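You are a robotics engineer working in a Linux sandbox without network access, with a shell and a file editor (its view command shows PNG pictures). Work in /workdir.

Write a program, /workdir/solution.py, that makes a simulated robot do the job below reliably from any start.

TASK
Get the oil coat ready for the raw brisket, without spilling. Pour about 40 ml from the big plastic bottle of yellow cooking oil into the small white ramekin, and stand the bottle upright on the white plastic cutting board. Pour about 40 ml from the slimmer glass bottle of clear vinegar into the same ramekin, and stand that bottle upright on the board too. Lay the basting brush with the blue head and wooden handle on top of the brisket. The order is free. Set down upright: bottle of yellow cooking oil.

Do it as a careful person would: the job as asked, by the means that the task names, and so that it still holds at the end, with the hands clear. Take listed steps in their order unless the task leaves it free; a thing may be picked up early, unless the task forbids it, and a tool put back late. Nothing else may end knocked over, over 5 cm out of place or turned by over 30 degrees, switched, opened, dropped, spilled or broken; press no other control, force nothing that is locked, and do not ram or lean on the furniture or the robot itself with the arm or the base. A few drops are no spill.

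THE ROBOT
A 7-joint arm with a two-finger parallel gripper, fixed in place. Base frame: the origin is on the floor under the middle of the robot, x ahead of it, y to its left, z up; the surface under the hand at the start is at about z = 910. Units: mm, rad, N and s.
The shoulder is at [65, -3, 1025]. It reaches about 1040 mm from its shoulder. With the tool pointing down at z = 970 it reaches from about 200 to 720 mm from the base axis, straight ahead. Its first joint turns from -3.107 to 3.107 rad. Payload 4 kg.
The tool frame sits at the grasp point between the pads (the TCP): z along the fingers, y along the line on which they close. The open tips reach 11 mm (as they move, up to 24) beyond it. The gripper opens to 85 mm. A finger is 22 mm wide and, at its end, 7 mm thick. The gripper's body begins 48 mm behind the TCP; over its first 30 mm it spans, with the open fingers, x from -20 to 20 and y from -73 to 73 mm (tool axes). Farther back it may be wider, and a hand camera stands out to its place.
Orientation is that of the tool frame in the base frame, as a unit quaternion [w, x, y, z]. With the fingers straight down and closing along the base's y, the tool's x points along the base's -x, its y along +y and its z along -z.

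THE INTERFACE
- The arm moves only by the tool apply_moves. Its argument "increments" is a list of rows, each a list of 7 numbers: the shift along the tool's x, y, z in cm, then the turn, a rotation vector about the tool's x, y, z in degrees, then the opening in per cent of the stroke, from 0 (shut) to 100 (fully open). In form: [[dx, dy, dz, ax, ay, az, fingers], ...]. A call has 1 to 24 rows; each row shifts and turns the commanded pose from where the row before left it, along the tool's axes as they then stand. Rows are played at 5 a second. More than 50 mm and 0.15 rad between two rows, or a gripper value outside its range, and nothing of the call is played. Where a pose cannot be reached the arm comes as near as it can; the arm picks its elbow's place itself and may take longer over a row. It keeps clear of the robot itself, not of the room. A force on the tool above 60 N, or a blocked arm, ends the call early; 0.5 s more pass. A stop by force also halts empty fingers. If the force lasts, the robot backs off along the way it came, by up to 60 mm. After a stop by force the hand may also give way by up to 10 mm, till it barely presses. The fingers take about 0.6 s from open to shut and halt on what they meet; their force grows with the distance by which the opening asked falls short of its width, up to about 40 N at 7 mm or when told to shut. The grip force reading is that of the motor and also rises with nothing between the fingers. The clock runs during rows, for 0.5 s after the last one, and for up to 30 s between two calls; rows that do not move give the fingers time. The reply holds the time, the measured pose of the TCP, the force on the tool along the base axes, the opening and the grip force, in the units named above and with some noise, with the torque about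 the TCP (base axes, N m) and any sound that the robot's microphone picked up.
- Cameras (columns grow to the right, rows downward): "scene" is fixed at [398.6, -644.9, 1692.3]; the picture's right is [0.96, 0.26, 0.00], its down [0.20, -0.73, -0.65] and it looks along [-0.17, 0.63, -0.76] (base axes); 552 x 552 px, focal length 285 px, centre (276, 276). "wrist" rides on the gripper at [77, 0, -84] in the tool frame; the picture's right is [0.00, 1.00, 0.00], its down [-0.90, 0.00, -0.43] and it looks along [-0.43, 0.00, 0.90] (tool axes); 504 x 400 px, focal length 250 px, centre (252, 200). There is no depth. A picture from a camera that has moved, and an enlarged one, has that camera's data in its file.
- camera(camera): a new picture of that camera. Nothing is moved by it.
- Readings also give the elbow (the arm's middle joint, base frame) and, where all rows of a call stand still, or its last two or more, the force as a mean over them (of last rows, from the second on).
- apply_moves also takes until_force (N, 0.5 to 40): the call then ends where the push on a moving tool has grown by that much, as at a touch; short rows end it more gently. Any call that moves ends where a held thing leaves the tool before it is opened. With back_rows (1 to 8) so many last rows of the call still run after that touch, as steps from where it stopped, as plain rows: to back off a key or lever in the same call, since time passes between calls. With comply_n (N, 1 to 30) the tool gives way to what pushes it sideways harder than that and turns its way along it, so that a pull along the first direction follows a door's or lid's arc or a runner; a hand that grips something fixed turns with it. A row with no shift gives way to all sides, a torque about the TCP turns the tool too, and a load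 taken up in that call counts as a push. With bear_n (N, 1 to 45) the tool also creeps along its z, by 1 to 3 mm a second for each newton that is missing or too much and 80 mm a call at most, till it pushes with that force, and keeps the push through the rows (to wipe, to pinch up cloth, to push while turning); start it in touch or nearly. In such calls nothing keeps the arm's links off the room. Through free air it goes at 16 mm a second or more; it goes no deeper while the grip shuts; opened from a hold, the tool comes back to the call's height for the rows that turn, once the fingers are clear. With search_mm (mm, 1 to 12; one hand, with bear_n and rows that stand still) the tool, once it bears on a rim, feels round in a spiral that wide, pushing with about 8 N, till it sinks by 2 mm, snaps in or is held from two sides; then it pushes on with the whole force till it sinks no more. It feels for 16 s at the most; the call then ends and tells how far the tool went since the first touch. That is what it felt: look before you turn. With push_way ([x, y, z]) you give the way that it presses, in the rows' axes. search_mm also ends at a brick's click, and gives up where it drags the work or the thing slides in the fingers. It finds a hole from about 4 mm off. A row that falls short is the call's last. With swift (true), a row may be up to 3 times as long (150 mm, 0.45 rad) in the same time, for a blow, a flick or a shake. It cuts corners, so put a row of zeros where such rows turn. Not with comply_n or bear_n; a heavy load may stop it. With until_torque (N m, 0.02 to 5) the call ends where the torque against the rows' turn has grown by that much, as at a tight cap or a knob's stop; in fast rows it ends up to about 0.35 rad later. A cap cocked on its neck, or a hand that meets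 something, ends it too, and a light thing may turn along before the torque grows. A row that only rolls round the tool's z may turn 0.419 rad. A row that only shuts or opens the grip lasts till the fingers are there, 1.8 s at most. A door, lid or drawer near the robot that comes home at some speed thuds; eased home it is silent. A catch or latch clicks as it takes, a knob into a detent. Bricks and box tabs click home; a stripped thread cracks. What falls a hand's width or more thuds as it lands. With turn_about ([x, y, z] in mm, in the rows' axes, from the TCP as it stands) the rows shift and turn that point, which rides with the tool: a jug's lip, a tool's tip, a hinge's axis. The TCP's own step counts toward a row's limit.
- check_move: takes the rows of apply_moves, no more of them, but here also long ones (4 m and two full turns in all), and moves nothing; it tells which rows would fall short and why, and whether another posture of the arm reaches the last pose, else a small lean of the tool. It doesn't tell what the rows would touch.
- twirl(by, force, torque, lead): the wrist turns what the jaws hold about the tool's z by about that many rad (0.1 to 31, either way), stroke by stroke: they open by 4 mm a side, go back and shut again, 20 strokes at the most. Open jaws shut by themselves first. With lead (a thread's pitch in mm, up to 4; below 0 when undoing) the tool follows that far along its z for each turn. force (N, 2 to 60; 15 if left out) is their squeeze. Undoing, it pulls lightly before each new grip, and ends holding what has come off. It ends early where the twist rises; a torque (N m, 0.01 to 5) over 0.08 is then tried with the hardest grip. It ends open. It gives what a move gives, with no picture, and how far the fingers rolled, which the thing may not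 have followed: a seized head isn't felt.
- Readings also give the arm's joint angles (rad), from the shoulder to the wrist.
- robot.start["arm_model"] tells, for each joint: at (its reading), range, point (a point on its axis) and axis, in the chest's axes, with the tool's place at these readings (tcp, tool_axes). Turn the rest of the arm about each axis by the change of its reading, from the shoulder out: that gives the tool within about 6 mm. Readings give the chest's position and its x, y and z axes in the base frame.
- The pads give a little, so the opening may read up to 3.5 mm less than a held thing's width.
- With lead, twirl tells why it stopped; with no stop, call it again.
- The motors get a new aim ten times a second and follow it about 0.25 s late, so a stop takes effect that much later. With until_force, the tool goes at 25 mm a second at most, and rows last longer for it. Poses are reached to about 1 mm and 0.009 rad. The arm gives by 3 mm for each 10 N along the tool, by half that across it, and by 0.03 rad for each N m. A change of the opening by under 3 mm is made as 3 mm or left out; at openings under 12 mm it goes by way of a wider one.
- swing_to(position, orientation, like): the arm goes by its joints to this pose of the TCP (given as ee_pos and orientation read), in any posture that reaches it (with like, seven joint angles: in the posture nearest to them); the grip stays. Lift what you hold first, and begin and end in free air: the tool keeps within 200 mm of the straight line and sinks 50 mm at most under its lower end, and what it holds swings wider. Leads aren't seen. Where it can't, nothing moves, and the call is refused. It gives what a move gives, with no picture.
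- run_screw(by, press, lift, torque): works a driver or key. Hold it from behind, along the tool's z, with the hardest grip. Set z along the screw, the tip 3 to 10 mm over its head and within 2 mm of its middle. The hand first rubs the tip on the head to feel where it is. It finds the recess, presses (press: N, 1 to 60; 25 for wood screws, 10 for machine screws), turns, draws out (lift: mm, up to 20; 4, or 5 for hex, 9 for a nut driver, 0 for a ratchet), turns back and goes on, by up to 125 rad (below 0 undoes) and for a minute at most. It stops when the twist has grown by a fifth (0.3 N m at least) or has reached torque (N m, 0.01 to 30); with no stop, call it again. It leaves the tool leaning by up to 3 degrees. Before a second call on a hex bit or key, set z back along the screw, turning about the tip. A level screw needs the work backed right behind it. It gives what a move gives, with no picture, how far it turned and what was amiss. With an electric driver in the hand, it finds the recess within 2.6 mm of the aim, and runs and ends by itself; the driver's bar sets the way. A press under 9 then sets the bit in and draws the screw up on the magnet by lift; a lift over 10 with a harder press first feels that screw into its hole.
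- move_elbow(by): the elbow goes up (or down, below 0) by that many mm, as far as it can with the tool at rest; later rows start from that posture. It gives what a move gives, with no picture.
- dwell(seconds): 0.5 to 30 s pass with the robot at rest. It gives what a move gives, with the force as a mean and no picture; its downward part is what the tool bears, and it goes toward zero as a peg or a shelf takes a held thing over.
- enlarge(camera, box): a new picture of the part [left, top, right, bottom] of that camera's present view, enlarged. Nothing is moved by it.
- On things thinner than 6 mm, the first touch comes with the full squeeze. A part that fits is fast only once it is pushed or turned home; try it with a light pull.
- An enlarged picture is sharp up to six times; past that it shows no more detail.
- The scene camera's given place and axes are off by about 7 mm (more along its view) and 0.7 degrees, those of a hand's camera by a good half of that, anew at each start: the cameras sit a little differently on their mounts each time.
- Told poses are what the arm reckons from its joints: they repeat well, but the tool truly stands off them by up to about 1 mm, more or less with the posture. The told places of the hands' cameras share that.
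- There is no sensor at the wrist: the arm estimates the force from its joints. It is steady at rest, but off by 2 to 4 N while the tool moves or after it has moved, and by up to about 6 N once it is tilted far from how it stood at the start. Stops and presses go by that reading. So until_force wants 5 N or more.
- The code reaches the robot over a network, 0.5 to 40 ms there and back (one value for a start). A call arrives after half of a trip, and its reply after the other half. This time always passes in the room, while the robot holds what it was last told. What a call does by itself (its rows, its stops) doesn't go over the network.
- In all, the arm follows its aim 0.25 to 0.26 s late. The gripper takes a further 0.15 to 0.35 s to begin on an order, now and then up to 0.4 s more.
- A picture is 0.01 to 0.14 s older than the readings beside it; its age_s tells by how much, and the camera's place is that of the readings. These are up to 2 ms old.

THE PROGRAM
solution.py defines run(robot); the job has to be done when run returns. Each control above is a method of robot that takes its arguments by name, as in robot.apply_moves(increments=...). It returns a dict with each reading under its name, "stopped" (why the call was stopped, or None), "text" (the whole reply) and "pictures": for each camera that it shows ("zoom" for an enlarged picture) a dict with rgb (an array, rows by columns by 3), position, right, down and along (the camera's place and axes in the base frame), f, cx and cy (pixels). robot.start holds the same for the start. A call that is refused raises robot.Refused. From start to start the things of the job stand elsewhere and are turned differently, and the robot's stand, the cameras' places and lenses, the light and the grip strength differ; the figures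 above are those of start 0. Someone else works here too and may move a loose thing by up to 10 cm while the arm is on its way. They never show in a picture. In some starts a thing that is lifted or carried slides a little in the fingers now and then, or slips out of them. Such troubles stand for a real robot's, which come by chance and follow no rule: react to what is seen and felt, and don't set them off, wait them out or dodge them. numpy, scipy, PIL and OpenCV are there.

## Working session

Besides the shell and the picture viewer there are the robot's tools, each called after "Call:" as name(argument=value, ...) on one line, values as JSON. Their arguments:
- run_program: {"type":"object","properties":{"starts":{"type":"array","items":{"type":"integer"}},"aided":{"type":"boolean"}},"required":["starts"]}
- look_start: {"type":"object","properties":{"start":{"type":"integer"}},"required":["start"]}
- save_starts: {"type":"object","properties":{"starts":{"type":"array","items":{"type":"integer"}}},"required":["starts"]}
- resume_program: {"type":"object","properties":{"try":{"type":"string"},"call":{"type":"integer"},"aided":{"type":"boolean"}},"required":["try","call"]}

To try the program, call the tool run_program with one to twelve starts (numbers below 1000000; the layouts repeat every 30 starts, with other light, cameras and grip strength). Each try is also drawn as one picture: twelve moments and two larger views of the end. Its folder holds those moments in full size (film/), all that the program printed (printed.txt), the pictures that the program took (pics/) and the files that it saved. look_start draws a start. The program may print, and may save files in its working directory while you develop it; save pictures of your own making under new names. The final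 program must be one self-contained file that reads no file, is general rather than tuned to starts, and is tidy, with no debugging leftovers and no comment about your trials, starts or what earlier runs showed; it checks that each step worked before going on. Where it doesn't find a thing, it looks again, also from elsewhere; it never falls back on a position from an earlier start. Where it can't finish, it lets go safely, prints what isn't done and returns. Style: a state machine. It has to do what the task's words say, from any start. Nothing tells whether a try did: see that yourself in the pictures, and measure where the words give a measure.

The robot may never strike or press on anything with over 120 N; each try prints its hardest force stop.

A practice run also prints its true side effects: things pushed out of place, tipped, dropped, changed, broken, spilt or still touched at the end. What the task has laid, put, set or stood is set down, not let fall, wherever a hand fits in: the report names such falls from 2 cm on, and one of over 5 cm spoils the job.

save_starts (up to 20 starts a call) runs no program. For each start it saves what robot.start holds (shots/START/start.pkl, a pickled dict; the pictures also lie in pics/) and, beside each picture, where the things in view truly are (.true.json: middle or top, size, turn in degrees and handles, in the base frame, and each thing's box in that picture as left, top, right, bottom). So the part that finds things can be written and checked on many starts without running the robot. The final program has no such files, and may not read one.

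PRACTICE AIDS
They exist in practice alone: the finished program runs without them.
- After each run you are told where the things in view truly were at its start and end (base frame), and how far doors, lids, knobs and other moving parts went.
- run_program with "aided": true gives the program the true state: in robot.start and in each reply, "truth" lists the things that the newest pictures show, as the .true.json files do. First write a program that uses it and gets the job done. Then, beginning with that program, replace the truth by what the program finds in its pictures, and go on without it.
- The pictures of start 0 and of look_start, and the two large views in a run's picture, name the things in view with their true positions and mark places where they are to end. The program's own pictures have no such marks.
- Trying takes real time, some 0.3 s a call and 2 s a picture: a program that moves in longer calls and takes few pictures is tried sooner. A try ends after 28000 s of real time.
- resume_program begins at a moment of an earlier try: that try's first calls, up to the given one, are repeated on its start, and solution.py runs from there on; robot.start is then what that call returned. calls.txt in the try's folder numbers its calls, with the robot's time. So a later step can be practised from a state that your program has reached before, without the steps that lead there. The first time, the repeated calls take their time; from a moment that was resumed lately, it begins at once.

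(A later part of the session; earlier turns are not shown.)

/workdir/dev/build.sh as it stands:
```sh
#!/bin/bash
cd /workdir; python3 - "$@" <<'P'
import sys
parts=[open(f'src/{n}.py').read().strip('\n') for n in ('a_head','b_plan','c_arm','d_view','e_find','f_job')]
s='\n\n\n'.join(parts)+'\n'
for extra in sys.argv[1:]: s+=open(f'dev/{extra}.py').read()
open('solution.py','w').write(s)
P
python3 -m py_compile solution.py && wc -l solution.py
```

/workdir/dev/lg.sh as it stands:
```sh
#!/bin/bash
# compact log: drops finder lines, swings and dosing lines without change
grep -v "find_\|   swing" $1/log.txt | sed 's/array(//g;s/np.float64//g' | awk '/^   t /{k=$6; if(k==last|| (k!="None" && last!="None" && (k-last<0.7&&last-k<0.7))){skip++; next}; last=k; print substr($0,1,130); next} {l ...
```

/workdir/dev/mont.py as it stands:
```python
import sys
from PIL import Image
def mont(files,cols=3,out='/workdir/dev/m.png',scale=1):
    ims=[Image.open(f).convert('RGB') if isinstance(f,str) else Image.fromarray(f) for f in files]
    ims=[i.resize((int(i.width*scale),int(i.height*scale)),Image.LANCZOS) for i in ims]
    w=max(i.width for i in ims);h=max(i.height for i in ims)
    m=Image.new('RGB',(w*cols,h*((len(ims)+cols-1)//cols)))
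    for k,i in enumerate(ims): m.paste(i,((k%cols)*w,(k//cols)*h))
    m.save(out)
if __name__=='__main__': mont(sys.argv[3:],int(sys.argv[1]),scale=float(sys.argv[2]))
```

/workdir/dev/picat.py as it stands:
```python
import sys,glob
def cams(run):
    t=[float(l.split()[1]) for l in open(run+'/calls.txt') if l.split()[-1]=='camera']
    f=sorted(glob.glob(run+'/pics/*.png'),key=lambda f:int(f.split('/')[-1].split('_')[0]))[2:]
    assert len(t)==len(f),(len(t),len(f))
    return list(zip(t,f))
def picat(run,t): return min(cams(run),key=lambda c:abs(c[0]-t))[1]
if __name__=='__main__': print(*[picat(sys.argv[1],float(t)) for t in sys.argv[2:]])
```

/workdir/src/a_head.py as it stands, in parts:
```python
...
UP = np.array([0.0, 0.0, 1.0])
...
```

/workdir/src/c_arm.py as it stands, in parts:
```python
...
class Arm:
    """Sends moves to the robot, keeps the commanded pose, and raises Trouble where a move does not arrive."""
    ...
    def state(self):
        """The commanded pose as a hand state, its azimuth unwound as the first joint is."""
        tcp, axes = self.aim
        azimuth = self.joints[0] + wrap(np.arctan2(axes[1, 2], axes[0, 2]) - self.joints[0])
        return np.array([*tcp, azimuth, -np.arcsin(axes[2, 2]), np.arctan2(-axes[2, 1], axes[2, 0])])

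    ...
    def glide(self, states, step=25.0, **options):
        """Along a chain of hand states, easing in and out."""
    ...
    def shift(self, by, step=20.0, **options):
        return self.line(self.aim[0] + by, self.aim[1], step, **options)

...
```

```bash
cd /workdir; dev/lg.sh runs/026_start8 160 | grep -v "^   grip\|errors\|mount\|pour az\|   stand"; echo; echo ======22; dev/lg.sh runs/026_start22 160 | grep -v "^   grip\|errors" | head -100
```

```text
== survey 0.0 cpu 1
== choose 35.9 cpu 11
== grasp 35.9 cpu 26
   ring [ 0.  -0.3  6. ] vs truth [0.  1.8 4.3]
   ring [-0.2  0.6 -0. ] vs truth [0.  2.4 4.3]
   ring [-0.8  0.1  0. ] vs truth [0.  2.1 4.5]
   touch [ 427.8  212.2 1123.7] [ 0.2 -0.8  2.5]
   touch [ 427.6  212.2 1123.2] [-0.2 -0.1  3.4]
   fingers 0 gap 83.5 tcp [ 428.1  211.3 1123.7] t 86.5
!! grasp Lost('the held thing left the fingers') 88.4
== recover 88.4 cpu 26
   fingers 100 gap 85.3 tcp [ 428.1  211.4 1154.2] t 90.0
== survey 95.3 cpu 26
   TRUTH bottle of cooking oil [ 428.  210. 1053.] -> [ 425.  212. 1053.] tilt 0 at 111.2
== choose 143.2 cpu 38
== grasp 143.2 cpu 51
   ring [ 0.  -0.2  2.8] vs truth [0.  2.1 1.8]
   ring [-0.6  0.3 -0. ] vs truth [0.  2.3 1.8]
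   ring [-0.4  0.6  0. ] vs truth [0.  2.7 2.6]
   touch [ 426.5  211.2 1130.4] [0.6 0.5 3. ]
   touch [ 426.9  211.  1122.7] [-1.2  1.3  1.8]
   fingers 0 gap 83.2 tcp [ 426.8  210.4 1123.4] t 192.8
   hold ring [59.9 -0.5  3. ] bias [ 0.4  3.2 -0. ] gap 83.2 mid [-71.1   0.3   3. ] true ([-70. ,  -0.5,   0.3]), 0)
== pour 194.2 cpu 51
   hold ring [ 48.6 -19.6   3. ] bias [ 0.4  3.2 -0. ] gap 79.2 mid [-77.6  15.4   3. ] true ([-78. ,  11.4,  -3.5]), 54)
!! pour Slid('the oil leans in the fingers') 212.1
== recover 212.1 cpu 52
== stand 212.1 cpu 52
   hold ring [ 47.1 -10.7   3. ] bias [ 0.4  3.2 -0. ] gap 76.0 mid [-82.3   9.3   3. ] true ([-81.9,   8.5,  -1.8]), 8)
   touch [ 352.2  643.3 1147.3] [0.7 0.3 2.7]
   fingers 100.0 gap 85.3 tcp [ 353.   643.6 1147.5] t 230.1
   TRUTH bottle of cooking oil [ 360.  639. 1083.] -> [ 345.  642. 1064.] tilt 0 at 234.8
   ring [ 0.  -1.2 -8.6] vs truth [ 0.   2.7 -0.6]
== survey 234.8 cpu 53
== choose 275.6 cpu 66
== grasp 275.6 cpu 88
   ring [ 0.   2.6 -4.4] vs truth [0.  2.8 0.7]
   ring [ 0.2  0.1 -0. ] vs truth [0.  2.9 0.7]
   ring [ 0.4 -0.4  0. ] vs truth [0.  2.5 0.5]
   touch [ 346.   638.7 1132.3] [0.2 0.7 1.7]
   fingers 0 gap 82.4 tcp [ 346.6  638.2 1134. ] t 323.2
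   hold ring [61.4 -0.3  3. ] bias [0.8 4.4 0. ] gap 82.4 mid [-69.6   0.2   3. ] true ([-69.5,  -0.2,   4. ]), 1)
== pour 324.6 cpu 88
   hold ring [ 51.1 -11.4   3. ] bias [0.8 4.4 0. ] gap 79.5 mid [-78.3   8.8   3. ] true ([-76.3,   8.8,  21.4]), 55)
!! pour Slid('the oil leans in the fingers') 345.0
== recover 345.0 cpu 90
== stand 345.0 cpu 90
   hold ring [48.5 -7.4  3. ] bias [0.8 4.4 0. ] gap 76.0 mid [-81.8   6.3   3. ] true ([-82. ,   5.6,  11.4]), 6)
   touch [ 351.7  591.6 1148.1] [-0.2  1.5  2.5]
   fingers 100.0 gap 85.3 tcp [ 350.6  590.8 1148.4] t 364.7
   TRUTH bottle of cooking oil [ 360.  599. 1091.] -> [ 353.  609. 1064.] tilt 0 at 369.2
   ring [ 0.  -2.2 15.3] vs truth [0.  2.5 4.4]
== survey 369.2 cpu 91
== choose 408.5 cpu 103

======22
== survey 0.0 cpu 0
   mount [-1.9  2.   4.3] [-2.4 -2.1  0.3] 0.86
== choose 37.7 cpu 11
   pour az [-60.   7.] 1 112.0 gap [31.3] legs 3 cpu 0.4
   stand [351.1 667.5 921. ] 80.0 legs 2 cpu 0.5
== grasp 37.7 cpu 28
   ring [0.  0.  0.2] vs truth [0.  1.  0.8]
   ring [ 0.  -0.6  0.3] vs truth [0.  0.4 1. ]
   fingers 0 gap 25.5 tcp [ 290.1  249.3 1138.8] t 82.1
   neck hold gap 25.5 mid [-75.1   0.   84.1] true ([-75.7,  -0.9,  83.5]), 0)
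== stand 83.5 cpu 30
   stand [351.1 667.5 921. ] 80.0 legs 2 cpu 0.5
   neck hold gap 25.2 mid [-75.1   0.   84.1] true ([-79.3,  -0.5,  90. ]), 1)
   touch [ 349.7  661.5 1157.4] [ 2.3 -0.2 -2.1]
   touch [ 350.4  660.8 1157.2] [ 1.9  1.7 -0.1]
   fingers 82.3529411764706 gap 70.4 tcp [ 350.2  660.7 1156.3] t 99.4
   TRUTH bottle of vinegar [ 352.  669. 1061.] -> [ 351.  670. 1037.] tilt 0 at 104.0
   ring [0.  0.3 2.4] vs truth [ 0.   1.1 -0.2]
== choose 104.0 cpu 31
   pour az [-60.   7.] 1 112.0 gap [31.3] legs 3 cpu 0.6
== grasp 104.0 cpu 32
   ring [ 0.  -1.4  2.7] vs truth [0.  0.  0.9]
   ring [-1.8  0.9  0. ] vs truth [0.  0.9 0.9]
   ring [-0.8  0.3  0. ] vs truth [0.  0.8 3.2]
   touch [ 426.2  211.7 1123.8] [1.1 0.2 4.3]
   touch [ 426.2  211.6 1123.5] [1.8 0.3 4.1]
   fingers 0 gap 83.0 tcp [ 426.5  210.9 1123.6] t 126.4
   hold ring [58.7 -0.4  3. ] bias [-0.   1.1  0. ] gap 83.0 mid [-72.3   0.3   3. ] true ([-70.8,  -0.3,  -0. ]), 0)
== pour 127.8 cpu 32
   pour az [-60.   7.] 1 100.0 gap [20.9] legs 4 cpu 0.4
   hold ring [58.2 -1.8  3. ] bias [-0.   1.1  0. ] gap 83.0 mid [-72.8   1.1   3. ] true ([-70.6,  -0.3,  -0.1]), 65)
   ramekin [-0.2  2.   2.7] 1.0 vs truth [0.4 2.2]
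   t 153.3 tilt 95.54 ml 9.76 peak 0.51 gap 83.0 ring [58.3 -2.3  3. ] ram [-1.1  2.4  2.2] 1.0
   t 154.9 tilt 95.65 ml 12.35 peak 0.62 gap 83.0 ring [58.4 -2.6  3. ] ram [-1.1  2.5  2.2] 1.0
   t 156.6 tilt 95.77 ml 14.25 peak 0.8 gap 83.0 ring [58.1 -2.5  3. ] ram [-0.9  2.5  2.2] 1.0
   t 157.4 tilt 96.43 ml 18.54 peak 0.87 gap 83.0 ring [58.3 -2.5  3. ] ram [-1.   2.6  2.4] 0.97
   t 158.2 tilt 96.43 ml 25.45 peak 0.84 gap 83.0 ring [57.9 -2.8  3. ] ram [-1.   2.6  2.5] 0.98
   t 159.0 tilt 96.43 ml 32.17 peak 0.85 gap 83.0 ring [58.1 -2.9  3. ] ram [-1.   2.6  2.4] 0.99
   t 162.4 tilt 91.45 ml 39.54 peak 0.94 gap 83.0 ring [58. -3.  3.] ram [-1.1  2.7  2.4] 1.0
== stand 166.9 cpu 36
   stand [304.7 434.5 921. ] 100.0 legs 3 cpu 1.2
   hold ring [53.6 -7.3  3. ] bias [-0.   1.1  0. ] gap 80.2 mid [-76.8   5.3   3. ] true ([-74.6,   4.3,  -0.9]), 4)
   touch [ 306.3  432.1 1139. ] [ 2.4 -0.8  2.7]
   fingers 100.0 gap 85.3 tcp [ 306.   432.1 1139.3] t 185.1
   TRUTH bottle of cooking oil [ 310.  432. 1092.] -> [ 302.  430. 1064.] tilt 0 at 189.7
   ring [ 0.  -2.1 -5.5] vs truth [ 0.   1.1 -1. ]
== choose 189.7 cpu 37
   pour az [-5. 35.] 1 112.0 gap [29.8] legs 2 cpu 3.0
== grasp 189.7 cpu 41
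   ring [ 0.  -0.2 -1.7] vs truth [ 0.   0.4 -2.8]
   ring [-2.4  0.   0. ] vs truth [ 0.   0.4 -2.8]
   ring [ 0.3 -0.  -0. ] vs truth [ 0.   0.3 -0.1]
   fingers 0 gap 65.3 tcp [ 349.8  671.5 1049.5] t 205.2
   hold ring [86.4  0.1 -2. ] bias [-0.2  1.  -0. ] gap 65.3 mid [-14.1   0.   -2. ] true ([-11.7,  -0.4,  -1.7]), 0)
== pour 206.6 cpu 42
   pour az [135.  35.] 1 100.0 gap [26.5] legs 3 cpu 0.2
   hold ring [ 75.6 -15.4  -2. ] bias [-0.2  1.  -0. ] gap 63.9 mid [-23.7   0.3  -2. ] true ([-13.3,   0.9,   2.5]), 37)
   ramekin [ 0.8 -2.2  5. ] 1.0 vs truth [ 2.5 -2.7]
   t 222.1 tilt 72.9 ml 42.97 peak 0.93 gap 63.9 ring [ 78.9 -15.3  -2. ] ram [ 0.6 -2.7  5.4] 1.0
   t 231.0 tilt 76.69 ml 43.72 peak 0.93 gap 63.9 ring [ 78.4 -15.7  -2. ] ram [ 0.8 -2.7  4.4] 0.89
   t 239.3 tilt 82.14 ml 46.29 peak 0.89 gap 63.9 ring [ 77.9 -15.4  -2. ] ram [ 0.4 -2.5  3.1] 0.76
   t 240.1 tilt 82.14 ml 45.23 peak 0.92 gap 63.9 ring [ 78.2 -15.9  -2. ] ram [ 0.8 -2.6  3.8] 0.74
   t 240.9 tilt 82.14 ml 46.29 peak 0.9 gap 63.9 ring [ 78.2 -15.8  -2. ] ram [ 0.5 -2.6  3.2] 0.77
   t 241.7 tilt 82.11 ml 44.7 peak 0.94 gap 63.9 ring [ 78.2 -15.8  -2. ] ram [ 0.9 -2.7  4. ] 0.77
   t 242.6 tilt 82.14 ml 45.78 peak 0.9 gap 63.9 ring [ 78.2 -15.7  -2. ] ram [ 0.6 -2.6  3.3] 0.76
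   t 244.2 tilt 82.56 ml 46.98 peak 0.88 gap 63.9 ring [ 78.3 -15.7  -2. ] ram [ 0.5 -2.4  2.4] 0.74
   t 245.8 tilt 82.56 ml 48.41 peak 0.85 gap 63.9 ring [ 78.3 -15.8  -2. ] ram [ 0.3 -2.3  1.9] 0.75
   t 246.7 tilt 82.99 ml 40.52 peak 0.98 gap 63.9 ring [ 78.4 -15.8  -2. ] ram [ 1.8 -3.   6.1] 0.81
   t 247.5 tilt 82.99 ml 42.16 peak 0.96 gap 63.9 ring [ 77.9 -15.6  -2. ] ram [ 1.5 -2.8  4.9] 0.73
   t 248.4 tilt 82.99 ml 45.8 peak 0.89 gap 63.9 ring [ 78.3 -15.6  -2. ] ram [ 0.7 -2.6  3.1] 0.76
   t 249.2 tilt 82.99 ml 42.97 peak 0.96 gap 63.9 ring [ 78.1 -15.7  -2. ] ram [ 1.4 -2.9  4.7] 0.73
   t 250.1 tilt 83.48 ml 39.87 peak 0.98 gap 63.9 ring [ 78.1 -15.6  -2. ] ram [ 2.3 -3.1  6.9] 0.79
   t 250.9 tilt 83.52 ml 42.65 peak 0.95 gap 63.9 ring [ 78.1 -15.7  -2. ] ram [ 1.2 -2.7  4.6] 0.73
   t 251.7 tilt 83.65 ml 40.49 peak 0.98 gap 63.9 ring [ 78.1 -15.8  -2. ] ram [ 1.9 -2.9  6.1] 0.82
   t 255.0 tilt 84.23 ml 45.82 peak 0.91 gap 63.9 ring [ 78.2 -15.7  -2. ] ram [ 0.6 -2.6  3. ] 0.85
   t 259.1 tilt 84.67 ml 47.85 peak 0.87 gap 63.9 ring [ 77.8 -16.   -2. ] ram [ 0.4 -2.3  1.9] 0.81
   t 259.9 tilt 85.02 ml 51.24 peak 0.82 gap 63.9 ring [ 78.2 -15.9  -2. ] ram [-0.2 -2.1  0.7] 0.81
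   t 260.7 tilt 85.02 ml 50.16 peak 0.84 gap 63.9 ring [ 77.9 -16.2  -2. ] ram [-0.2 -2.1  1. ] 0.79
   t 261.5 tilt 85.35 ml 53.17 peak 0.79 gap 63.9 ring [ 78.  -16.2  -2. ] ram [-0.5 -2.1 -0.5] 0.78
   t 262.4 tilt 85.25 ml 54.2 peak 0.8 gap 63.9 ring [ 77.9 -16.1  -2. ] ram [-0.5 -1.9 -1. ] 0.77
   t 263.2 tilt 85.25 ml 53.14 peak 0.8 gap 63.9 ring [ 77.8 -15.7  -2. ] ram [-0.5 -2.  -0.6] 0.78
   t 264.8 tilt 85.64 ml 52.0 peak 0.82 gap 63.9 ring [ 77.8 -15.9  -2. ] ram [-0.4 -2.3 -0.2] 0.81
   t 265.6 tilt 85.73 ml 54.71 peak 0.78 gap 63.9 ring [ 78.  -15.6  -2. ] ram [-0.6 -1.5 -1. ] 0.75
   t 266.5 tilt 86.16 ml 50.51 peak 0.62 gap 63.9 ring [ 78.3 -16.2  -2. ] ram [-0.2 -2.1  0.1] 0.77
   t 267.3 tilt 86.16 ml 56.66 peak 0.59 gap 63.9 ring [ 77.8 -15.9  -2. ] ram [-0.8 -1.6 -2.4] 0.71
   t 268.9 tilt 86.06 ml 55.69 peak 0.69 gap 63.9 ring [ 77.8 -15.8  -2. ] ram [-0.9 -1.6 -1.8] 0.73
   t 270.6 tilt 86.64 ml 54.45 peak 0.55 gap 63.9 ring [ 77.9 -15.9  -2. ] ram [-0.5 -1.7 -1.4] 0.72
   t 271.4 tilt 86.64 ml 50.73 peak 0.55 gap 63.9 ring [ 78.  -16.2  -2. ] ram [-0.2 -1.9  0. ] 0.75
   t 272.2 tilt 86.64 ml 53.25 peak 0.55 gap 63.9 ring [ 77.9 -16.2  -2. ] ram [-0.4 -1.7 -0.9] 0.72
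   t 273.0 tilt 87.14 ml 50.17 peak 0.53 gap 63.9 ring [ 77.9 -16.2  -2. ] ram [-0.3 -1.7 -0.4] 0.74
   t 273.9 tilt 87.0 ml 57.43 peak 0.53 gap 63.9 ring [ 78.1 -16.1  -2. ] ram [-0.8 -1.2 -3. ] 0.69
   t 274.7 tilt 87.05 ml 54.25 peak 0.43 gap 63.9 ring [ 78.1 -15.8  -2. ] ram [-0.8 -1.5 -1.9] 0.71
   t 275.5 tilt 87.05 ml 55.57 peak 0.44 gap 63.9 ring [ 77.8 -16.1  -2. ] ram [-0.7 -1.5 -2.2] 0.72
   t 276.3 tilt 87.51 ml 56.32 peak 0.47 gap 63.9 ring [ 78. -16.  -2.] ram [-0.6 -1.6 -2.2] 0.68
   t 277.1 tilt 87.51 ml 52.06 peak 0.5 gap 63.9 ring [ 77.8 -15.9  -2. ] ram [-0.2 -1.9 -0.5] 0.72
   t 278.0 tilt 87.51 ml 49.98 peak 0.48 gap 63.9 ring [ 77.7 -15.9  -2. ] ram [-0.1 -2.1  0.1] 0.75
   t 278.8 tilt 87.51 ml 54.52 peak 0.46 gap 63.9 ring [ 77.7 -15.8  -2. ] ram [-0.6 -1.8 -1.8] 0.72
   t 279.6 tilt 87.98 ml 49.38 peak 0.51 gap 63.9 ring [ 77.7 -15.9  -2. ] ram [-0.1 -1.9  0.5] 0.75
   t 280.4 tilt 87.96 ml 50.47 peak 0.46 gap 63.9 ring [ 77.8 -16.2  -2. ] ram [-0.4 -1.9 -0.1] 0.75
   t 281.4 tilt 88.54 ml 47.12 peak 0.52 gap 63.9 ring [ 77.8 -16.1  -2. ] ram [ 0.3 -2.1  1.3] 0.76
```

```bash
cd /workdir; dev/lg.sh runs/026_start22 160 | grep -v "^   grip\|errors" | sed -n '101,$p' | awk '!/^   t /||NR%4==0'; echo ======13;  dev/lg.sh runs/026_start13 160 | grep -v "^   grip\|errors\|mount\|   stand \[\|^   ring" ; python3 dev/mont.py $(python3 dev/picat.py runs/026_start22 206.6 216 221 240 270 285)
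```

```text
   t 286.3 tilt 88.88 ml 48.88 peak 0.49 gap 63.9 ring [ 77.6 -16.3  -2. ] ram [ 0.1 -2.1  0.5] 0.73
   t 291.3 tilt 89.87 ml 48.41 peak 0.64 gap 63.9 ring [ 77.6 -16.4  -2. ] ram [ 0.4 -2.2  1.1] 0.72
   t 295.4 tilt 90.29 ml 44.97 peak 0.65 gap 63.9 ring [ 77.3 -16.4  -2. ] ram [ 0.5 -2.3  1.8] 0.7
   t 303.3 tilt 89.56 ml 51.28 peak 0.56 gap 63.9 ring [ 77.2 -16.5  -2. ] ram [ 0.1 -1.8  0.2] 0.73
   t 306.6 tilt 91.35 ml 46.31 peak 0.4 gap 63.9 ring [ 77.1 -16.8  -2. ] ram [ 0.5 -2.2  0.9] 0.71
!! pour Trouble('the level in the ramekin cannot be read') 319.6
== recover 319.6 cpu 53
== stand 319.6 cpu 53
   stand [351.1 667.5 921. ] 130.0 legs 3 cpu 0.8
   hold ring [ 63.4 -14.7  -2. ] bias [-0.2  1.  -0. ] gap 63.9 mid [-35.6   2.4  -2. ] true ([-13.7,  -0. ,   3.7]), 25)
!! stand Trouble('the bottle did not touch down') 336.8
== recover 336.8 cpu 54
== stand 336.8 cpu 54
   stand [351.1 667.5 921. ] 130.0 legs 1 cpu 0.3
   hold ring [65.  -5.4 -2. ] bias [-0.2  1.  -0. ] gap 63.9 mid [-35.3   0.8  -2. ] true ([-14. ,  -0.4,   3.6]), 25)
!! stand Trouble('the bottle did not touch down') 345.9
== recover 345.9 cpu 54
== stand 345.9 cpu 54
   stand [351.5 670.  921. ] 130.0 legs 1 cpu 0.0
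   hold ring [65.2 -7.2 -2. ] bias [-0.2  1.  -0. ] gap 63.9 mid [-34.9   1.1  -2. ] true ([-13.3,   0.9,   3.8]), 25)
!! stand Trouble('the bottle did not touch down') 354.0
== recover 354.0 cpu 54
== stand 354.0 cpu 54
   stand [351.5 670.  921. ] 130.0 legs 1 cpu 0.0
   hold ring [61.5  3.9 -2. ] bias [-0.2  1.  -0. ] gap 63.2 mid [-38.9  -0.8  -2. ] true ([-16.5,  -0.5,   3.7]), 24)
!! stand Trouble('the bottle did not touch down') 361.9
== recover 361.9 cpu 54
== stand 361.9 cpu 54
   stand [351.5 670.  921. ] 130.0 legs 1 cpu 0.0
   hold ring [61.9  2.  -2. ] bias [-0.2  1.  -0. ] gap 63.2 mid [-38.6  -0.4  -2. ] true ([-17.2,  -0.3,   3.3]), 24)
!! stand Trouble('the bottle did not touch down') 370.1
== recover 370.1 cpu 54
======13
== survey 0.0 cpu 1
== choose 44.5 cpu 12
   pour az [80.  7.] 1 112.0 gap [31.3] legs 3 cpu 0.3
== grasp 44.5 cpu 30
   touch [ 576.   261.3 1120.4] [-0.7  1.2  1.8]
   fingers 0 gap 82.8 tcp [ 575.8  261.  1120.5] t 92.8
   hold ring [60.9  0.3  3. ] bias [ 0.2  0.3 -0. ] gap 82.8 mid [-70.1  -0.2   3. ] true ([-67.2,   0.7,   0.3]), 0)
== pour 94.2 cpu 30
   pour az [80.  7.] 1 112.0 gap [31.5] legs 3 cpu 0.3
   hold ring [61.6 -0.5  3. ] bias [ 0.2  0.3 -0. ] gap 82.8 mid [-69.4   0.3   3. ] true ([-67.7,   0.4,   0.6]), 64)
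   ramekin [0.6 1.4 1.8] 1.0 vs truth [-1.5  0.7]
   t 118.3 tilt 96.5 ml 11.38 peak 0.43 gap 82.8 ring [61.5 -1.6  3. ] ram [-0.2 -2.3  2.1] 0.99
   t 119.0 tilt 96.5 ml 16.49 peak 0.72 gap 82.8 ring [61.5 -1.6  3. ] ram [-0.2 -2.2  2.1] 1.0
   t 119.9 tilt 96.5 ml 20.5 peak 0.75 gap 82.8 ring [61.4 -1.6  3. ] ram [-0.2 -2.2  2.1] 0.98
   t 120.7 tilt 96.5 ml 24.39 peak 0.83 gap 82.8 ring [61.4 -1.7  3. ] ram [-0.2 -2.2  2.1] 0.99
   t 121.5 tilt 96.5 ml 27.52 peak 0.87 gap 82.8 ring [61.4 -1.6  3. ] ram [-0.2 -2.2  2.1] 1.0
   t 122.3 tilt 96.5 ml 29.84 peak 0.82 gap 82.8 ring [61.5 -1.7  3. ] ram [-0.2 -2.2  2.1] 1.0
   t 123.0 tilt 96.5 ml 32.95 peak 0.93 gap 82.8 ring [61.4 -1.5  3. ] ram [-0.2 -2.2  2.1] 1.0
   t 123.8 tilt 96.5 ml 35.36 peak 0.83 gap 82.8 ring [61.4 -1.7  3. ] ram [-0.2 -2.3  2.1] 1.0
   t 127.2 tilt 91.26 ml 41.58 peak 0.99 gap 82.8 ring [61.4 -1.6  3. ] ram [-0.1 -2.3  2.1] 1.0
== stand 132.1 cpu 34
   hold ring [43.9 -6.2  3. ] bias [ 0.2  0.3 -0. ] gap 77.1 mid [-86.5   6.1   3. ] true ([-78.6,   3.6,  11.8]), 8)
   touch [ 494.1  691.2 1145.5] [0.2 0.1 1.8]
   fingers 100.0 gap 85.1 tcp [ 494.5  690.8 1145.6] t 148.4
   TRUTH bottle of cooking oil [ 503.  699. 1086.] -> [ 500.  718. 1064.] tilt 0 at 152.8
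!! stand Trouble('the oil does not stand where it was expected') 152.8
== recover 152.8 cpu 35
   fingers 100 gap 85.1 tcp [ 457.4  608.1 1247.7] t 154.0
== survey 159.5 cpu 35
== choose 197.7 cpu 47
   pour az [-60.  25.] -1 100.0 gap [27.8] legs 1 cpu 0.0
== grasp 197.7 cpu 63
   fingers 0 gap 64.4 tcp [ 450.3  311.6 1035.8] t 246.2
   hold ring [87.2 -0.3 -2. ] bias [ 0.5  1.1 -0. ] gap 64.4 mid [-13.3  -0.   -2. ] true ([-9.7, -0.1, -4.7]), 0)
== pour 247.5 cpu 63
   pour az [-60.  25.] -1 100.0 gap [27.8] legs 2 cpu 0.1
   hold ring [86.8 -0.4 -2. ] bias [ 0.5  1.1 -0. ] gap 64.4 mid [-13.7  -0.   -2. ] true ([-9.9,  0.8, -4.7]), 52)
   ramekin [-1.7  2.8  4.8] 0.99 vs truth [-3.8  1.7]
   t 257.9 tilt 73.05 ml 45.76 peak 0.91 gap 64.4 ring [86.9 -0.5 -2. ] ram [-2.8  1.7  4.7] 1.0
   t 263.5 tilt 75.13 ml 46.46 peak 0.88 gap 64.4 ring [86.9 -0.5 -2. ] ram [-2.8  2.   4.8] 1.0
   t 270.7 tilt 79.85 ml 47.22 peak 0.86 gap 64.4 ring [86.8 -0.4 -2. ] ram [-2.8  2.5  5.1] 0.99
   t 271.5 tilt 79.79 ml 46.36 peak 0.86 gap 64.4 ring [86.8 -0.2 -2. ] ram [-2.9  2.4  5.2] 0.99
   t 275.5 tilt 82.63 ml 45.26 peak 0.85 gap 64.4 ring [86.7 -0.2 -2. ] ram [-3.1  2.6  4.9] 0.99
   t 276.3 tilt 83.27 ml 47.43 peak 0.99 gap 64.4 ring [86.8 -0.3 -2. ] ram [-3.2  2.7  5.1] 1.0
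   t 277.1 tilt 83.18 ml 54.03 peak 0.98 gap 64.4 ring [87.  -0.3 -2. ] ram [-3.1  2.7  5.1] 0.99
   t 277.9 tilt 83.18 ml 56.55 peak 0.91 gap 64.4 ring [87.  -0.4 -2. ] ram [-3.1  2.7  5. ] 0.99
   t 278.7 tilt 83.18 ml 60.79 peak 0.89 gap 64.4 ring [86.9 -0.5 -2. ] ram [-3.1  2.8  5.2] 1.0
   t 279.5 tilt 83.18 ml 62.68 peak 0.97 gap 64.4 ring [86.9 -0.3 -2. ] ram [-3.1  2.8  5.2] 0.99
   t 280.3 tilt 83.18 ml 63.56 peak 0.98 gap 64.4 ring [86.9 -0.4 -2. ] ram [-3.1  2.7  5.1] 0.99
   t 281.1 tilt 84.02 ml 64.59 peak 0.94 gap 64.4 ring [86.9 -0.4 -2. ] ram [-3.2  2.7  5. ] 0.97
   t 281.9 tilt 83.86 ml 69.5 peak 0.89 gap 64.4 ring [86.8 -0.3 -2. ] ram [-3.1  2.7  5. ] 0.99
   t 282.6 tilt 83.86 ml 78.2 peak 0.72 gap 64.4 ring [86.9 -0.4 -2. ] ram [-3.2  2.8  5.1] 0.97
   t 286.0 tilt 79.02 ml 75.38 peak 0.79 gap 64.4 ring [86.9 -0.4 -2. ] ram [-3.   2.5  4.9] 1.0
   t 289.3 tilt 82.96 ml 76.63 peak 0.75 gap 64.4 ring [86.5 -0.2 -2. ] ram [-3.1  2.8  4.9] 0.99
   t 290.9 tilt 83.77 ml 75.58 peak 0.7 gap 64.4 ring [86.9 -0.3 -2. ] ram [-2.9  2.7  5.2] 1.0
   t 292.6 tilt 84.72 ml 76.43 peak 0.54 gap 64.4 ring [86.7 -0.4 -2. ] ram [-3.4  2.9  4.9] 0.98
   t 293.4 tilt 85.51 ml 84.92 peak 0.73 gap 64.4 ring [86.7 -0.5 -2. ] ram [-3.1  2.9  5.1] 0.99
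   t 296.4 tilt 80.31 ml 90.52 peak 0.81 gap 64.4 ring [87.  -0.2 -2. ] ram [-3.   2.5  5.1] 0.99
== stand 300.8 cpu 68
   hold ring [88.2 -0.9 -2. ] bias [ 0.5  1.1 -0. ] gap 64.4 mid [-12.3  -0.1  -2. ] true ([-9.6, -0. , -5.6]), 0)
   touch [ 429.6  589.6 1047.2] [-1.7 -0.6 -2.3]
   fingers 100.0 gap 85.1 tcp [ 430.5  589.1 1046. ] t 319.4
   TRUTH bottle of vinegar [ 429.  584. 1073.] -> [ 428.  585. 1037.] tilt 0 at 324.3
== choose 324.3 cpu 69
== pick_brush 324.3 cpu 69
   brush grip ([647. , 350. , 935.1]), [0.0, 0.26, -0.97]) cpu 0.2
   fingers 0 gap 17.3 tcp [648.8 350.8 938.1] t 341.9
!! pick_brush Lost('the held thing left the fingers') 344.1
== recover 344.1 cpu 70
   fingers 100 gap 85.1 tcp [ 648.6  334.5 1006.4] t 346.1
== survey 348.4 cpu 70
   TRUTH basting brush [650. 400. 916.] -> [650. 390. 916.] tilt 0 at 351.7
== choose 383.9 cpu 82
== pick_brush 383.9 cpu 99
   brush grip ([647. , 364. , 935.1]), [0.0, 0.26, -0.97]) cpu 0.2
   fingers 0 gap 16.3 tcp [647.5 363.2 937.4] t 427.8
== lay_brush 430.5 cpu 100
   brush lay ([ 609.6, -129.9,  984.4]), [0.26, 0.04, -0.97]) cpu 0.0
   meat 0.56
   fingers 45 gap 38.4 tcp [ 609.7 -129.8  984.7] t 441.2
   fingers 100 gap 85.1 tcp [ 576.3 -136.  1109.9] t 445.8
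== survey 445.8 cpu 100
   TRUTH basting brush [ 603. -132. 1086.] -> [ 638. -133.  959.] tilt 2 at 457.2
== choose 488.2 cpu 110
!! choose Trouble('something is not in sight or cannot be got at') 488.2
== recover 488.2 cpu 128
   fingers 100 gap 85.1 tcp [ 328.4  268.6 1369.9] t 515.5Traceback (most recent call last):
  File "/workdir/dev/mont.py", line 10, in <module>
    if __name__=='__main__': mont(sys.argv[3:],int(sys.argv[1]),scale=float(sys.argv[2]))
                                               ~~~^^^^^^^^^^^^^
ValueError: invalid literal for int() with base 10: 'runs/026_start22/pics/170_wrist.png'
```

```bash
cd /workdir; dev/lg.sh runs/026_start5 160 | grep -v "^   grip\|errors\|mount\|   stand \[\|^   ring"; cat dev/mont.py
```

```text
== survey 0.0 cpu 1
== choose 37.8 cpu 12
   pour az [70.  7.] 1 100.0 gap [13.2] legs 3 cpu 0.1
== grasp 37.8 cpu 28
   touch [ 474.8  159.8 1120.8] [-0.7  1.6 -2.1]
   fingers 0 gap 83.7 tcp [ 474.5  159.6 1120.9] t 86.0
   hold ring [61.3 -1.   3. ] bias [-0.1  1.5 -0. ] gap 83.7 mid [-69.7   0.5   3. ] true ([-67.7,  -0.4,   2.7]), 0)
== pour 87.4 cpu 28
   pour az [70.  7.] 1 100.0 gap [14.7] legs 3 cpu 0.2
   hold ring [ 52.  -10.6   3. ] bias [-0.1  1.5 -0. ] gap 81.1 mid [-77.7   8.    3. ] true ([-73.1,   7.5,  19.6]), 56)
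!! pour Slid('the oil leans in the fingers') 101.4
== recover 101.4 cpu 29
== stand 101.4 cpu 29
   hold ring [52.  -8.9  3. ] bias [-0.1  1.5 -0. ] gap 79.6 mid [-78.1   6.8   3. ] true ([-77.1,   5.5,   9.8]), 7)
   touch [ 400.5  540.6 1143.1] [ 1.4  1.3 -2.5]
   fingers 100.0 gap 85.3 tcp [ 400.3  540.5 1143.3] t 119.0
   TRUTH bottle of cooking oil [ 401.  552. 1102.] -> [ 385.  547. 1064.] tilt 0 at 123.7
== survey 123.7 cpu 31
== choose 170.3 cpu 41
   pour az [70.  7.] 1 100.0 gap [12.9] legs 3 cpu 0.3
== grasp 170.3 cpu 56
   touch [ 385.5  545.9 1132. ] [ 3.4  2.7 -1.8]
   fingers 0 gap 83.2 tcp [ 386.   545.6 1132.5] t 215.8
   hold ring [61.9  0.   3. ] bias [0.2 0.2 0. ] gap 83.2 mid [-69.1  -0.    3. ] true ([-68. ,  -0.2,   2.2]), 0)
== pour 217.2 cpu 56
   pour az [70.  7.] 1 100.0 gap [14.8] legs 3 cpu 0.4
   hold ring [59.3 -1.3  3. ] bias [0.2 0.2 0. ] gap 83.2 mid [-71.7   0.8   3. ] true ([-68.9,   1.5,   2.7]), 64)
   ramekin [-0.7  0.   0.1] 1.0 vs truth [-2.   0.4]
   t 247.2 tilt 98.43 ml 10.75 peak 0.46 gap 82.7 ring [59.6 -0.8  3. ] ram [-0.4  0.6 -0.4] 0.97
   t 248.1 tilt 98.43 ml 21.26 peak 0.76 gap 82.7 ring [59.5 -0.8  3. ] ram [-0.4  0.7 -0.5] 0.99
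   t 248.9 tilt 98.43 ml 28.1 peak 0.85 gap 82.7 ring [59.5 -0.8  3. ] ram [-0.4  0.7 -0.5] 0.98
   t 252.7 tilt 93.31 ml 39.84 peak 1.0 gap 82.7 ring [59.5 -0.9  3. ] ram [-0.3  0.2 -0.1] 1.0
== stand 257.2 cpu 60
   hold ring [60.4 -2.2  3. ] bias [0.2 0.2 0. ] gap 82.7 mid [-70.6   1.3   3. ] true ([-70. ,   1.3,   2.4]), 1)
   touch [ 400.5  592.4 1133.2] [ 0.8  1.4 -2.4]
   fingers 100.0 gap 85.3 tcp [ 400.9  592.8 1133.5] t 273.8
   TRUTH bottle of cooking oil [ 401.  596. 1095.] -> [ 399.  594. 1064.] tilt 0 at 278.5
== choose 278.5 cpu 62
   pour az [75. 25.] 1 100.0 gap [27.8] legs 2 cpu 0.1
== grasp 278.5 cpu 63
   fingers 0 gap 65.3 tcp [ 344.7  246.9 1037.9] t 293.5
   hold ring [87.2 -0.3 -2. ] bias [0.9 0.  0. ] gap 65.3 mid [-13.3  -0.   -2. ] true ([-11. ,  -0.2,  -4.7]), 0)
== pour 294.9 cpu 63
   pour az [75. 25.] 1 100.0 gap [27.8] legs 2 cpu 0.1
   hold ring [85.7 -0.3 -2. ] bias [0.9 0.  0. ] gap 65.3 mid [-14.8  -0.   -2. ] true ([-11.6,  -0.4,  -4.6]), 51)
   ramekin [-0.3 -1.7  1.7] 1.0 vs truth [-2.2 -1.2]
   t 305.2 tilt 72.74 ml 42.58 peak 0.91 gap 65.3 ring [86.1  0.7 -2. ] ram [-0.9 -1.2  2.1] 1.0
   t 327.9 tilt 84.75 ml 43.71 peak 1.0 gap 65.3 ring [86.2  0.7 -2. ] ram [-1.5 -2.4  2.9] 1.0
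   t 328.7 tilt 84.91 ml 42.24 peak 0.95 gap 65.3 ring [86.2  0.4 -2. ] ram [-1.6 -2.6  2.9] 1.0
   t 329.6 tilt 85.59 ml 45.28 peak 1.0 gap 65.3 ring [86.   0.7 -2. ] ram [-1.6 -2.5  3. ] 1.0
   t 330.5 tilt 86.0 ml 51.29 peak 1.0 gap 65.3 ring [85.9  0.9 -2. ] ram [-1.5 -2.8  3.1] 1.0
   t 331.4 tilt 86.0 ml 56.66 peak 1.0 gap 65.3 ring [86.2  0.7 -2. ] ram [-1.6 -2.6  2.9] 1.0
   t 332.2 tilt 86.0 ml 62.42 peak 0.99 gap 65.3 ring [86.1  0.7 -2. ] ram [-1.6 -2.7  2.9] 1.0
   t 333.0 tilt 86.0 ml 66.32 peak 0.99 gap 65.3 ring [86.1  0.8 -2. ] ram [-1.6 -2.6  3. ] 1.0
   t 333.9 tilt 86.0 ml 67.88 peak 0.99 gap 65.3 ring [86.1  0.7 -2. ] ram [-1.6 -2.7  3. ] 1.0
   t 334.7 tilt 86.0 ml 72.18 peak 1.0 gap 65.3 ring [86.2  0.7 -2. ] ram [-1.6 -2.7  3. ] 1.0
   t 336.4 tilt 86.0 ml 74.36 peak 1.0 gap 65.3 ring [86.   0.7 -2. ] ram [-1.6 -2.6  2.9] 1.0
   t 337.3 tilt 86.28 ml 77.14 peak 0.99 gap 65.3 ring [86.1  0.7 -2. ] ram [-1.5 -2.4  3. ] 1.0
   t 338.1 tilt 86.28 ml 78.88 peak 0.99 gap 65.3 ring [86.1  0.8 -2. ] ram [-1.5 -2.6  2.9] 1.0
   t 341.5 tilt 81.43 ml 79.78 peak 0.99 gap 65.3 ring [86.   0.8 -2. ] ram [-1.  -1.4  2. ] 1.0
== stand 346.1 cpu 68
   hold ring [87.  -0.2 -2. ] bias [0.9 0.  0. ] gap 65.3 mid [-13.5  -0.   -2. ] true ([-11.3,   0. ,  -4.1]), 0)
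   touch [ 331.9  429.8 1048.8] [ 1.   2.6 -6.4]
   fingers 100.0 gap 85.3 tcp [ 331.8  429.4 1048.9] t 358.5
   TRUTH bottle of vinegar [ 333.  426. 1071.] -> [ 333.  426. 1037.] tilt 0 at 363.4
== choose 363.4 cpu 69
== pick_brush 363.4 cpu 69
   brush grip ([548., 280., 933.]), [0.0, 0.0, -1.0]) cpu 0.1
   fingers 0 gap 16.9 tcp [550.9 280.2 934.9] t 383.1
== lay_brush 385.8 cpu 70
   brush lay ([ 517.8, -218.4,  983.6]), [0.0, -0.0, -1.0]) cpu 0.0
   meat 0.34
   fingers 45 gap 38.0 tcp [ 518.  -218.1  983.6] t 396.1
   fingers 100 gap 85.3 tcp [ 517.4 -218.3 1112.9] t 400.5
== survey 400.5 cpu 70
   TRUTH basting brush [ 537. -226. 1094.] -> [ 537. -226.  958.] tilt 1 at 404.2
== choose 438.1 cpu 82
import sys
from PIL import Image
def mont(files,cols=3,out='/workdir/dev/m.png',scale=1):
    ims=[Image.open(f).convert('RGB') if isinstance(f,str) else Image.fromarray(f) for f in files]
    ims=[i.resize((int(i.width*scale),int(i.height*scale)),Image.LANCZOS) for i in ims]
    w=max(i.width for i in ims);h=max(i.height for i in ims)
    m=Image.new('RGB',(w*cols,h*((len(ims)+cols-1)//cols)))
    for k,i in enumerate(ims): m.paste(i,((k%cols)*w,(k//cols)*h))
    m.save(out)
if __name__=='__main__': mont(sys.argv[3:],int(sys.argv[1]),scale=float(sys.argv[2]))
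```

```bash
cd /workdir; python3 dev/mont.py 3 1 $(python3 dev/picat.py runs/026_start22 206.6 216 221 240 285 331) $(python3 dev/picat.py runs/026_start8 212 345) $(python3 dev/picat.py runs/026_start5 101.4)
```

```text
(no output)
```

View /workdir/dev/m.png

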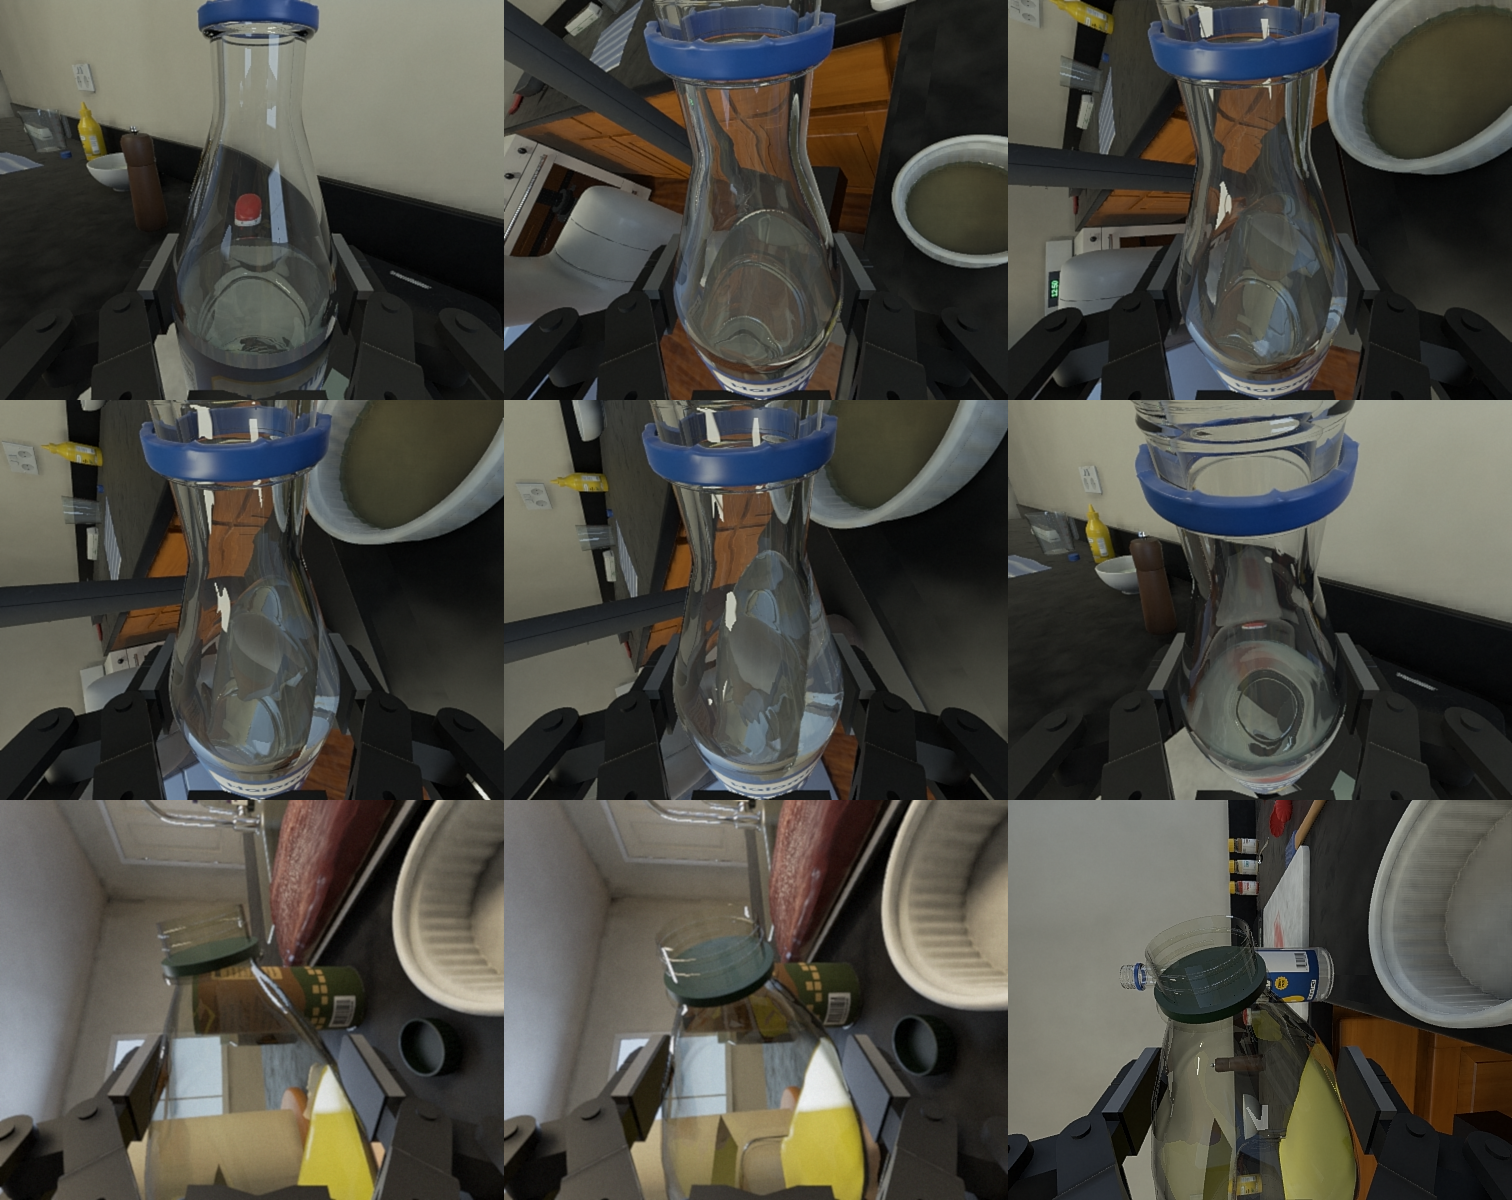

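```bash
cd /workdir; cat dev/exp_hold.py | head -40; cat runs/023_start3/solution.py | tail -30; awk '$2>185 && $2<215' runs/026_start8/calls.txt | cut -c1-150
```

```text
np.set_printoptions(precision=1,suppress=True,linewidth=170)
import dataclasses
def run(robot):
    truth=robot.start['truth']; T={t['name']:t for t in truth}
    kin=Kinematics(robot.start); room=Room(kin); P=Planner(kin,room); arm=Arm(robot,kin)
    H,Rk,o=kitchen(truth); room.set_clutter(H)
    N={'oil':'bottle of cooking oil','vinegar':'bottle of vinegar'}
    feet={b.name:np.r_[T[N[b.name]]['centre'][:2],COUNTER] for b in (OIL,VINEGAR)}
    ram=np.r_[T['rub bowl']['centre'][:2],COUNTER]; room.set_thing('ramekin',ram,[(45,46)])
    for b in (OIL,VINEGAR): room.set_thing(b.name,feet[b.name],b.tiers)
    def tr(tag,b):
        r=robot.camera(camera='wrist'); t=[t for t in r['truth'] if t['name']==N[b.name]][0]
        qm=P.side_joints(arm.state())[0]
        print(tag,arm.time,'in tool',arm.axes.T@(np.array(t['centre'])-arm.tcp),'tilt',t['tilt'],'gap',arm.gap,'F',arm.force,'dq',np.round(arm.joints-qm,2).tolist(),'err',arm.tcp-arm.aim[0],flush=True)
        return np.array(t['centre'])
    arm.shift([0,0,1262-arm.tcp[2]])
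    mode={3:('v',122,15),18:('o',276,15),25:('o',276,0),9:('o',219,0)}[[k for k,x in ((3,(490,263)),(18,(440,313)),(25,(447,329)),(9,(402,270))) if np.hypot(*(feet['vinegar'][:2]-x))<3][0]]
    b=dataclasses.replace(OIL if mode[0]=='o' else VINEGAR,grip_height=float(mode[1]))
    if mode[1]==219: b=dataclasses.replace(b,come_down=28.,grip_width=80.)
    faces=np.radians(T[N['oil']]['yaw']) if mode[1]==219 else None
    az=next(P.grips(b,feet[b.name],faces,ram))
    if faces is not None: az-=wrap(az-faces,np.pi/2)
    ap=P.approach(b,feet[b.name],az)
    for q in P.swing_route(arm.joints,P.side_joints(ap[0])[0],hand_spheres(85))[1:]:
        arm.swing(q); print('swing',arm.time,np.round(arm.joints-q,2).tolist())
    tr('standoff',b)
    if faces is None: arm.glide(ap,step=15)
    else:
        arm.glide(ap[:3],step=15); print(arm.shift([0,0,-42],3,until_force=6),arm.tcp[2]-910)
    tr('at',b); arm.fingers(0); tr('shut',b); arm.shift([0,0,30],10); c=tr('lift',b)
    sph=np.vstack([hand_spheres(b.grip_width),bottle_spheres(b,b.grip_height)]); mouth=arm.axes.T@(c-arm.tcp)+[b.height/2,0,0]
    pours=[(c,p) for c,p in P.pours(b,ram,mouth,sph) if abs(p.pitch-np.radians(mode[2]))<0.01]
    pour,route=P.pour_route(arm.state(),pours,sph); print(pour.azimuth,pour.side,pour.height)
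    arm.glide(route); tr('ready',b)
    arm.glide(pour.states(np.linspace(b.ready_tilt,b.dry_tilt+4,5))); tr('dry',b)
    def look(tag):
        pic=robot.camera(camera='wrist')['pictures']['wrist']
        pts=np.vstack([circle(ram,46,910),circle(ram,46,956),circle(ram,20,1030)]); d=pts-pic['position']; z=d@pic['along']
        uv=np.c_[pic['cx']+pic['f']*(d@pic['right'])/z,pic['cy']+pic['f']*(d@pic['down'])/z]
        lo=np.maximum(uv.min(0),0); hi=np.minimum(uv.max(0),[504,400])
            gaps = self.room.clearance(joints, spheres[spheres[:, 2] < -50])
            free = np.logical_and.accumulate(gaps >= min(gaps[0] - 1, 10))
            if free[1]:
                arm.shift(shares[free][-1] * shift, step=12)

    def recover(self):
        """Puts down what is held, clears the hand and looks again."""
        if self.hold is not None or self.brush_held is not None:
            if self.attempts["set down"] >= 5:
                return State.FINISH
            return State.STAND if self.hold is not None else State.LAY_BRUSH
        self.arm.fingers(100)
        self.back_out()
        return State.SURVEY if self.troubles < self.MOST_TROUBLES else State.FINISH

    def finish(self):
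        work = self.open_work()
        print("Not done: " + "; ".join(work) if work else "The job is done.")


def run(robot):
    Job(robot).run()


def run(robot):
    arm=Arm(robot,None); arm.opening=0.; axes=hand_axes(0.05,np.pi/2)
    arm.line(arm.tcp+[60,0,60],axes)
    for k in (1,2,3,3.3):
        arm.line(arm.aim[0]+[35,15,20],axes@turn(1,k*0.58)); arm.rest(2)
    arm.rest(10); robot.camera(camera='wrist'); robot.camera(camera='scene')
102 185.5 s apply_moves
103 185.5 s camera
104 187.1 s apply_moves
105 189.7 s apply_moves
106 191.3 s apply_moves
107 192.8 s apply_moves
108 192.8 s camera
109 194.2 s apply_moves
110 194.2 s camera
111 199.3 s apply_moves
112 204.4 s apply_moves
113 204.4 s camera
114 209.5 s apply_moves
115 209.5 s camera
116 212.1 s apply_moves
```

```bash
cd /workdir; cat > dev/exp_slide.py <<'E'


np.set_printoptions(precision=1,suppress=True,linewidth=170)
def run(robot):
    arm=Arm(robot,None); arm.opening=0.
    def tr(tag):
        r=robot.camera(camera='wrist'); t=[t for t in r['truth'] if t['name']=='bottle of cooking oil'][0]
        print(tag,arm.time,arm.axes.T@(np.array(t['centre'])-arm.tcp),'tilt',t['tilt'],'gap',arm.gap,flush=True)
    tr('start'); arm.shift(220*UP,step=10); tr('up'); s=arm.state(); s[4:]=0
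    for cycle,(pitch,step) in enumerate(((0,10),(7,25))):
        for roll in (20,35,50,65,50,35,20,0):
            arm.glide(np.array([arm.state(),[*s[:4],np.radians(pitch),np.radians(roll)]]),step=step); tr(f'{pitch} {roll}')
    r=robot.dwell(seconds=0.5); print(r['text'])
E
dev/build.sh exp_slide
```

```text
1675 solution.py
```

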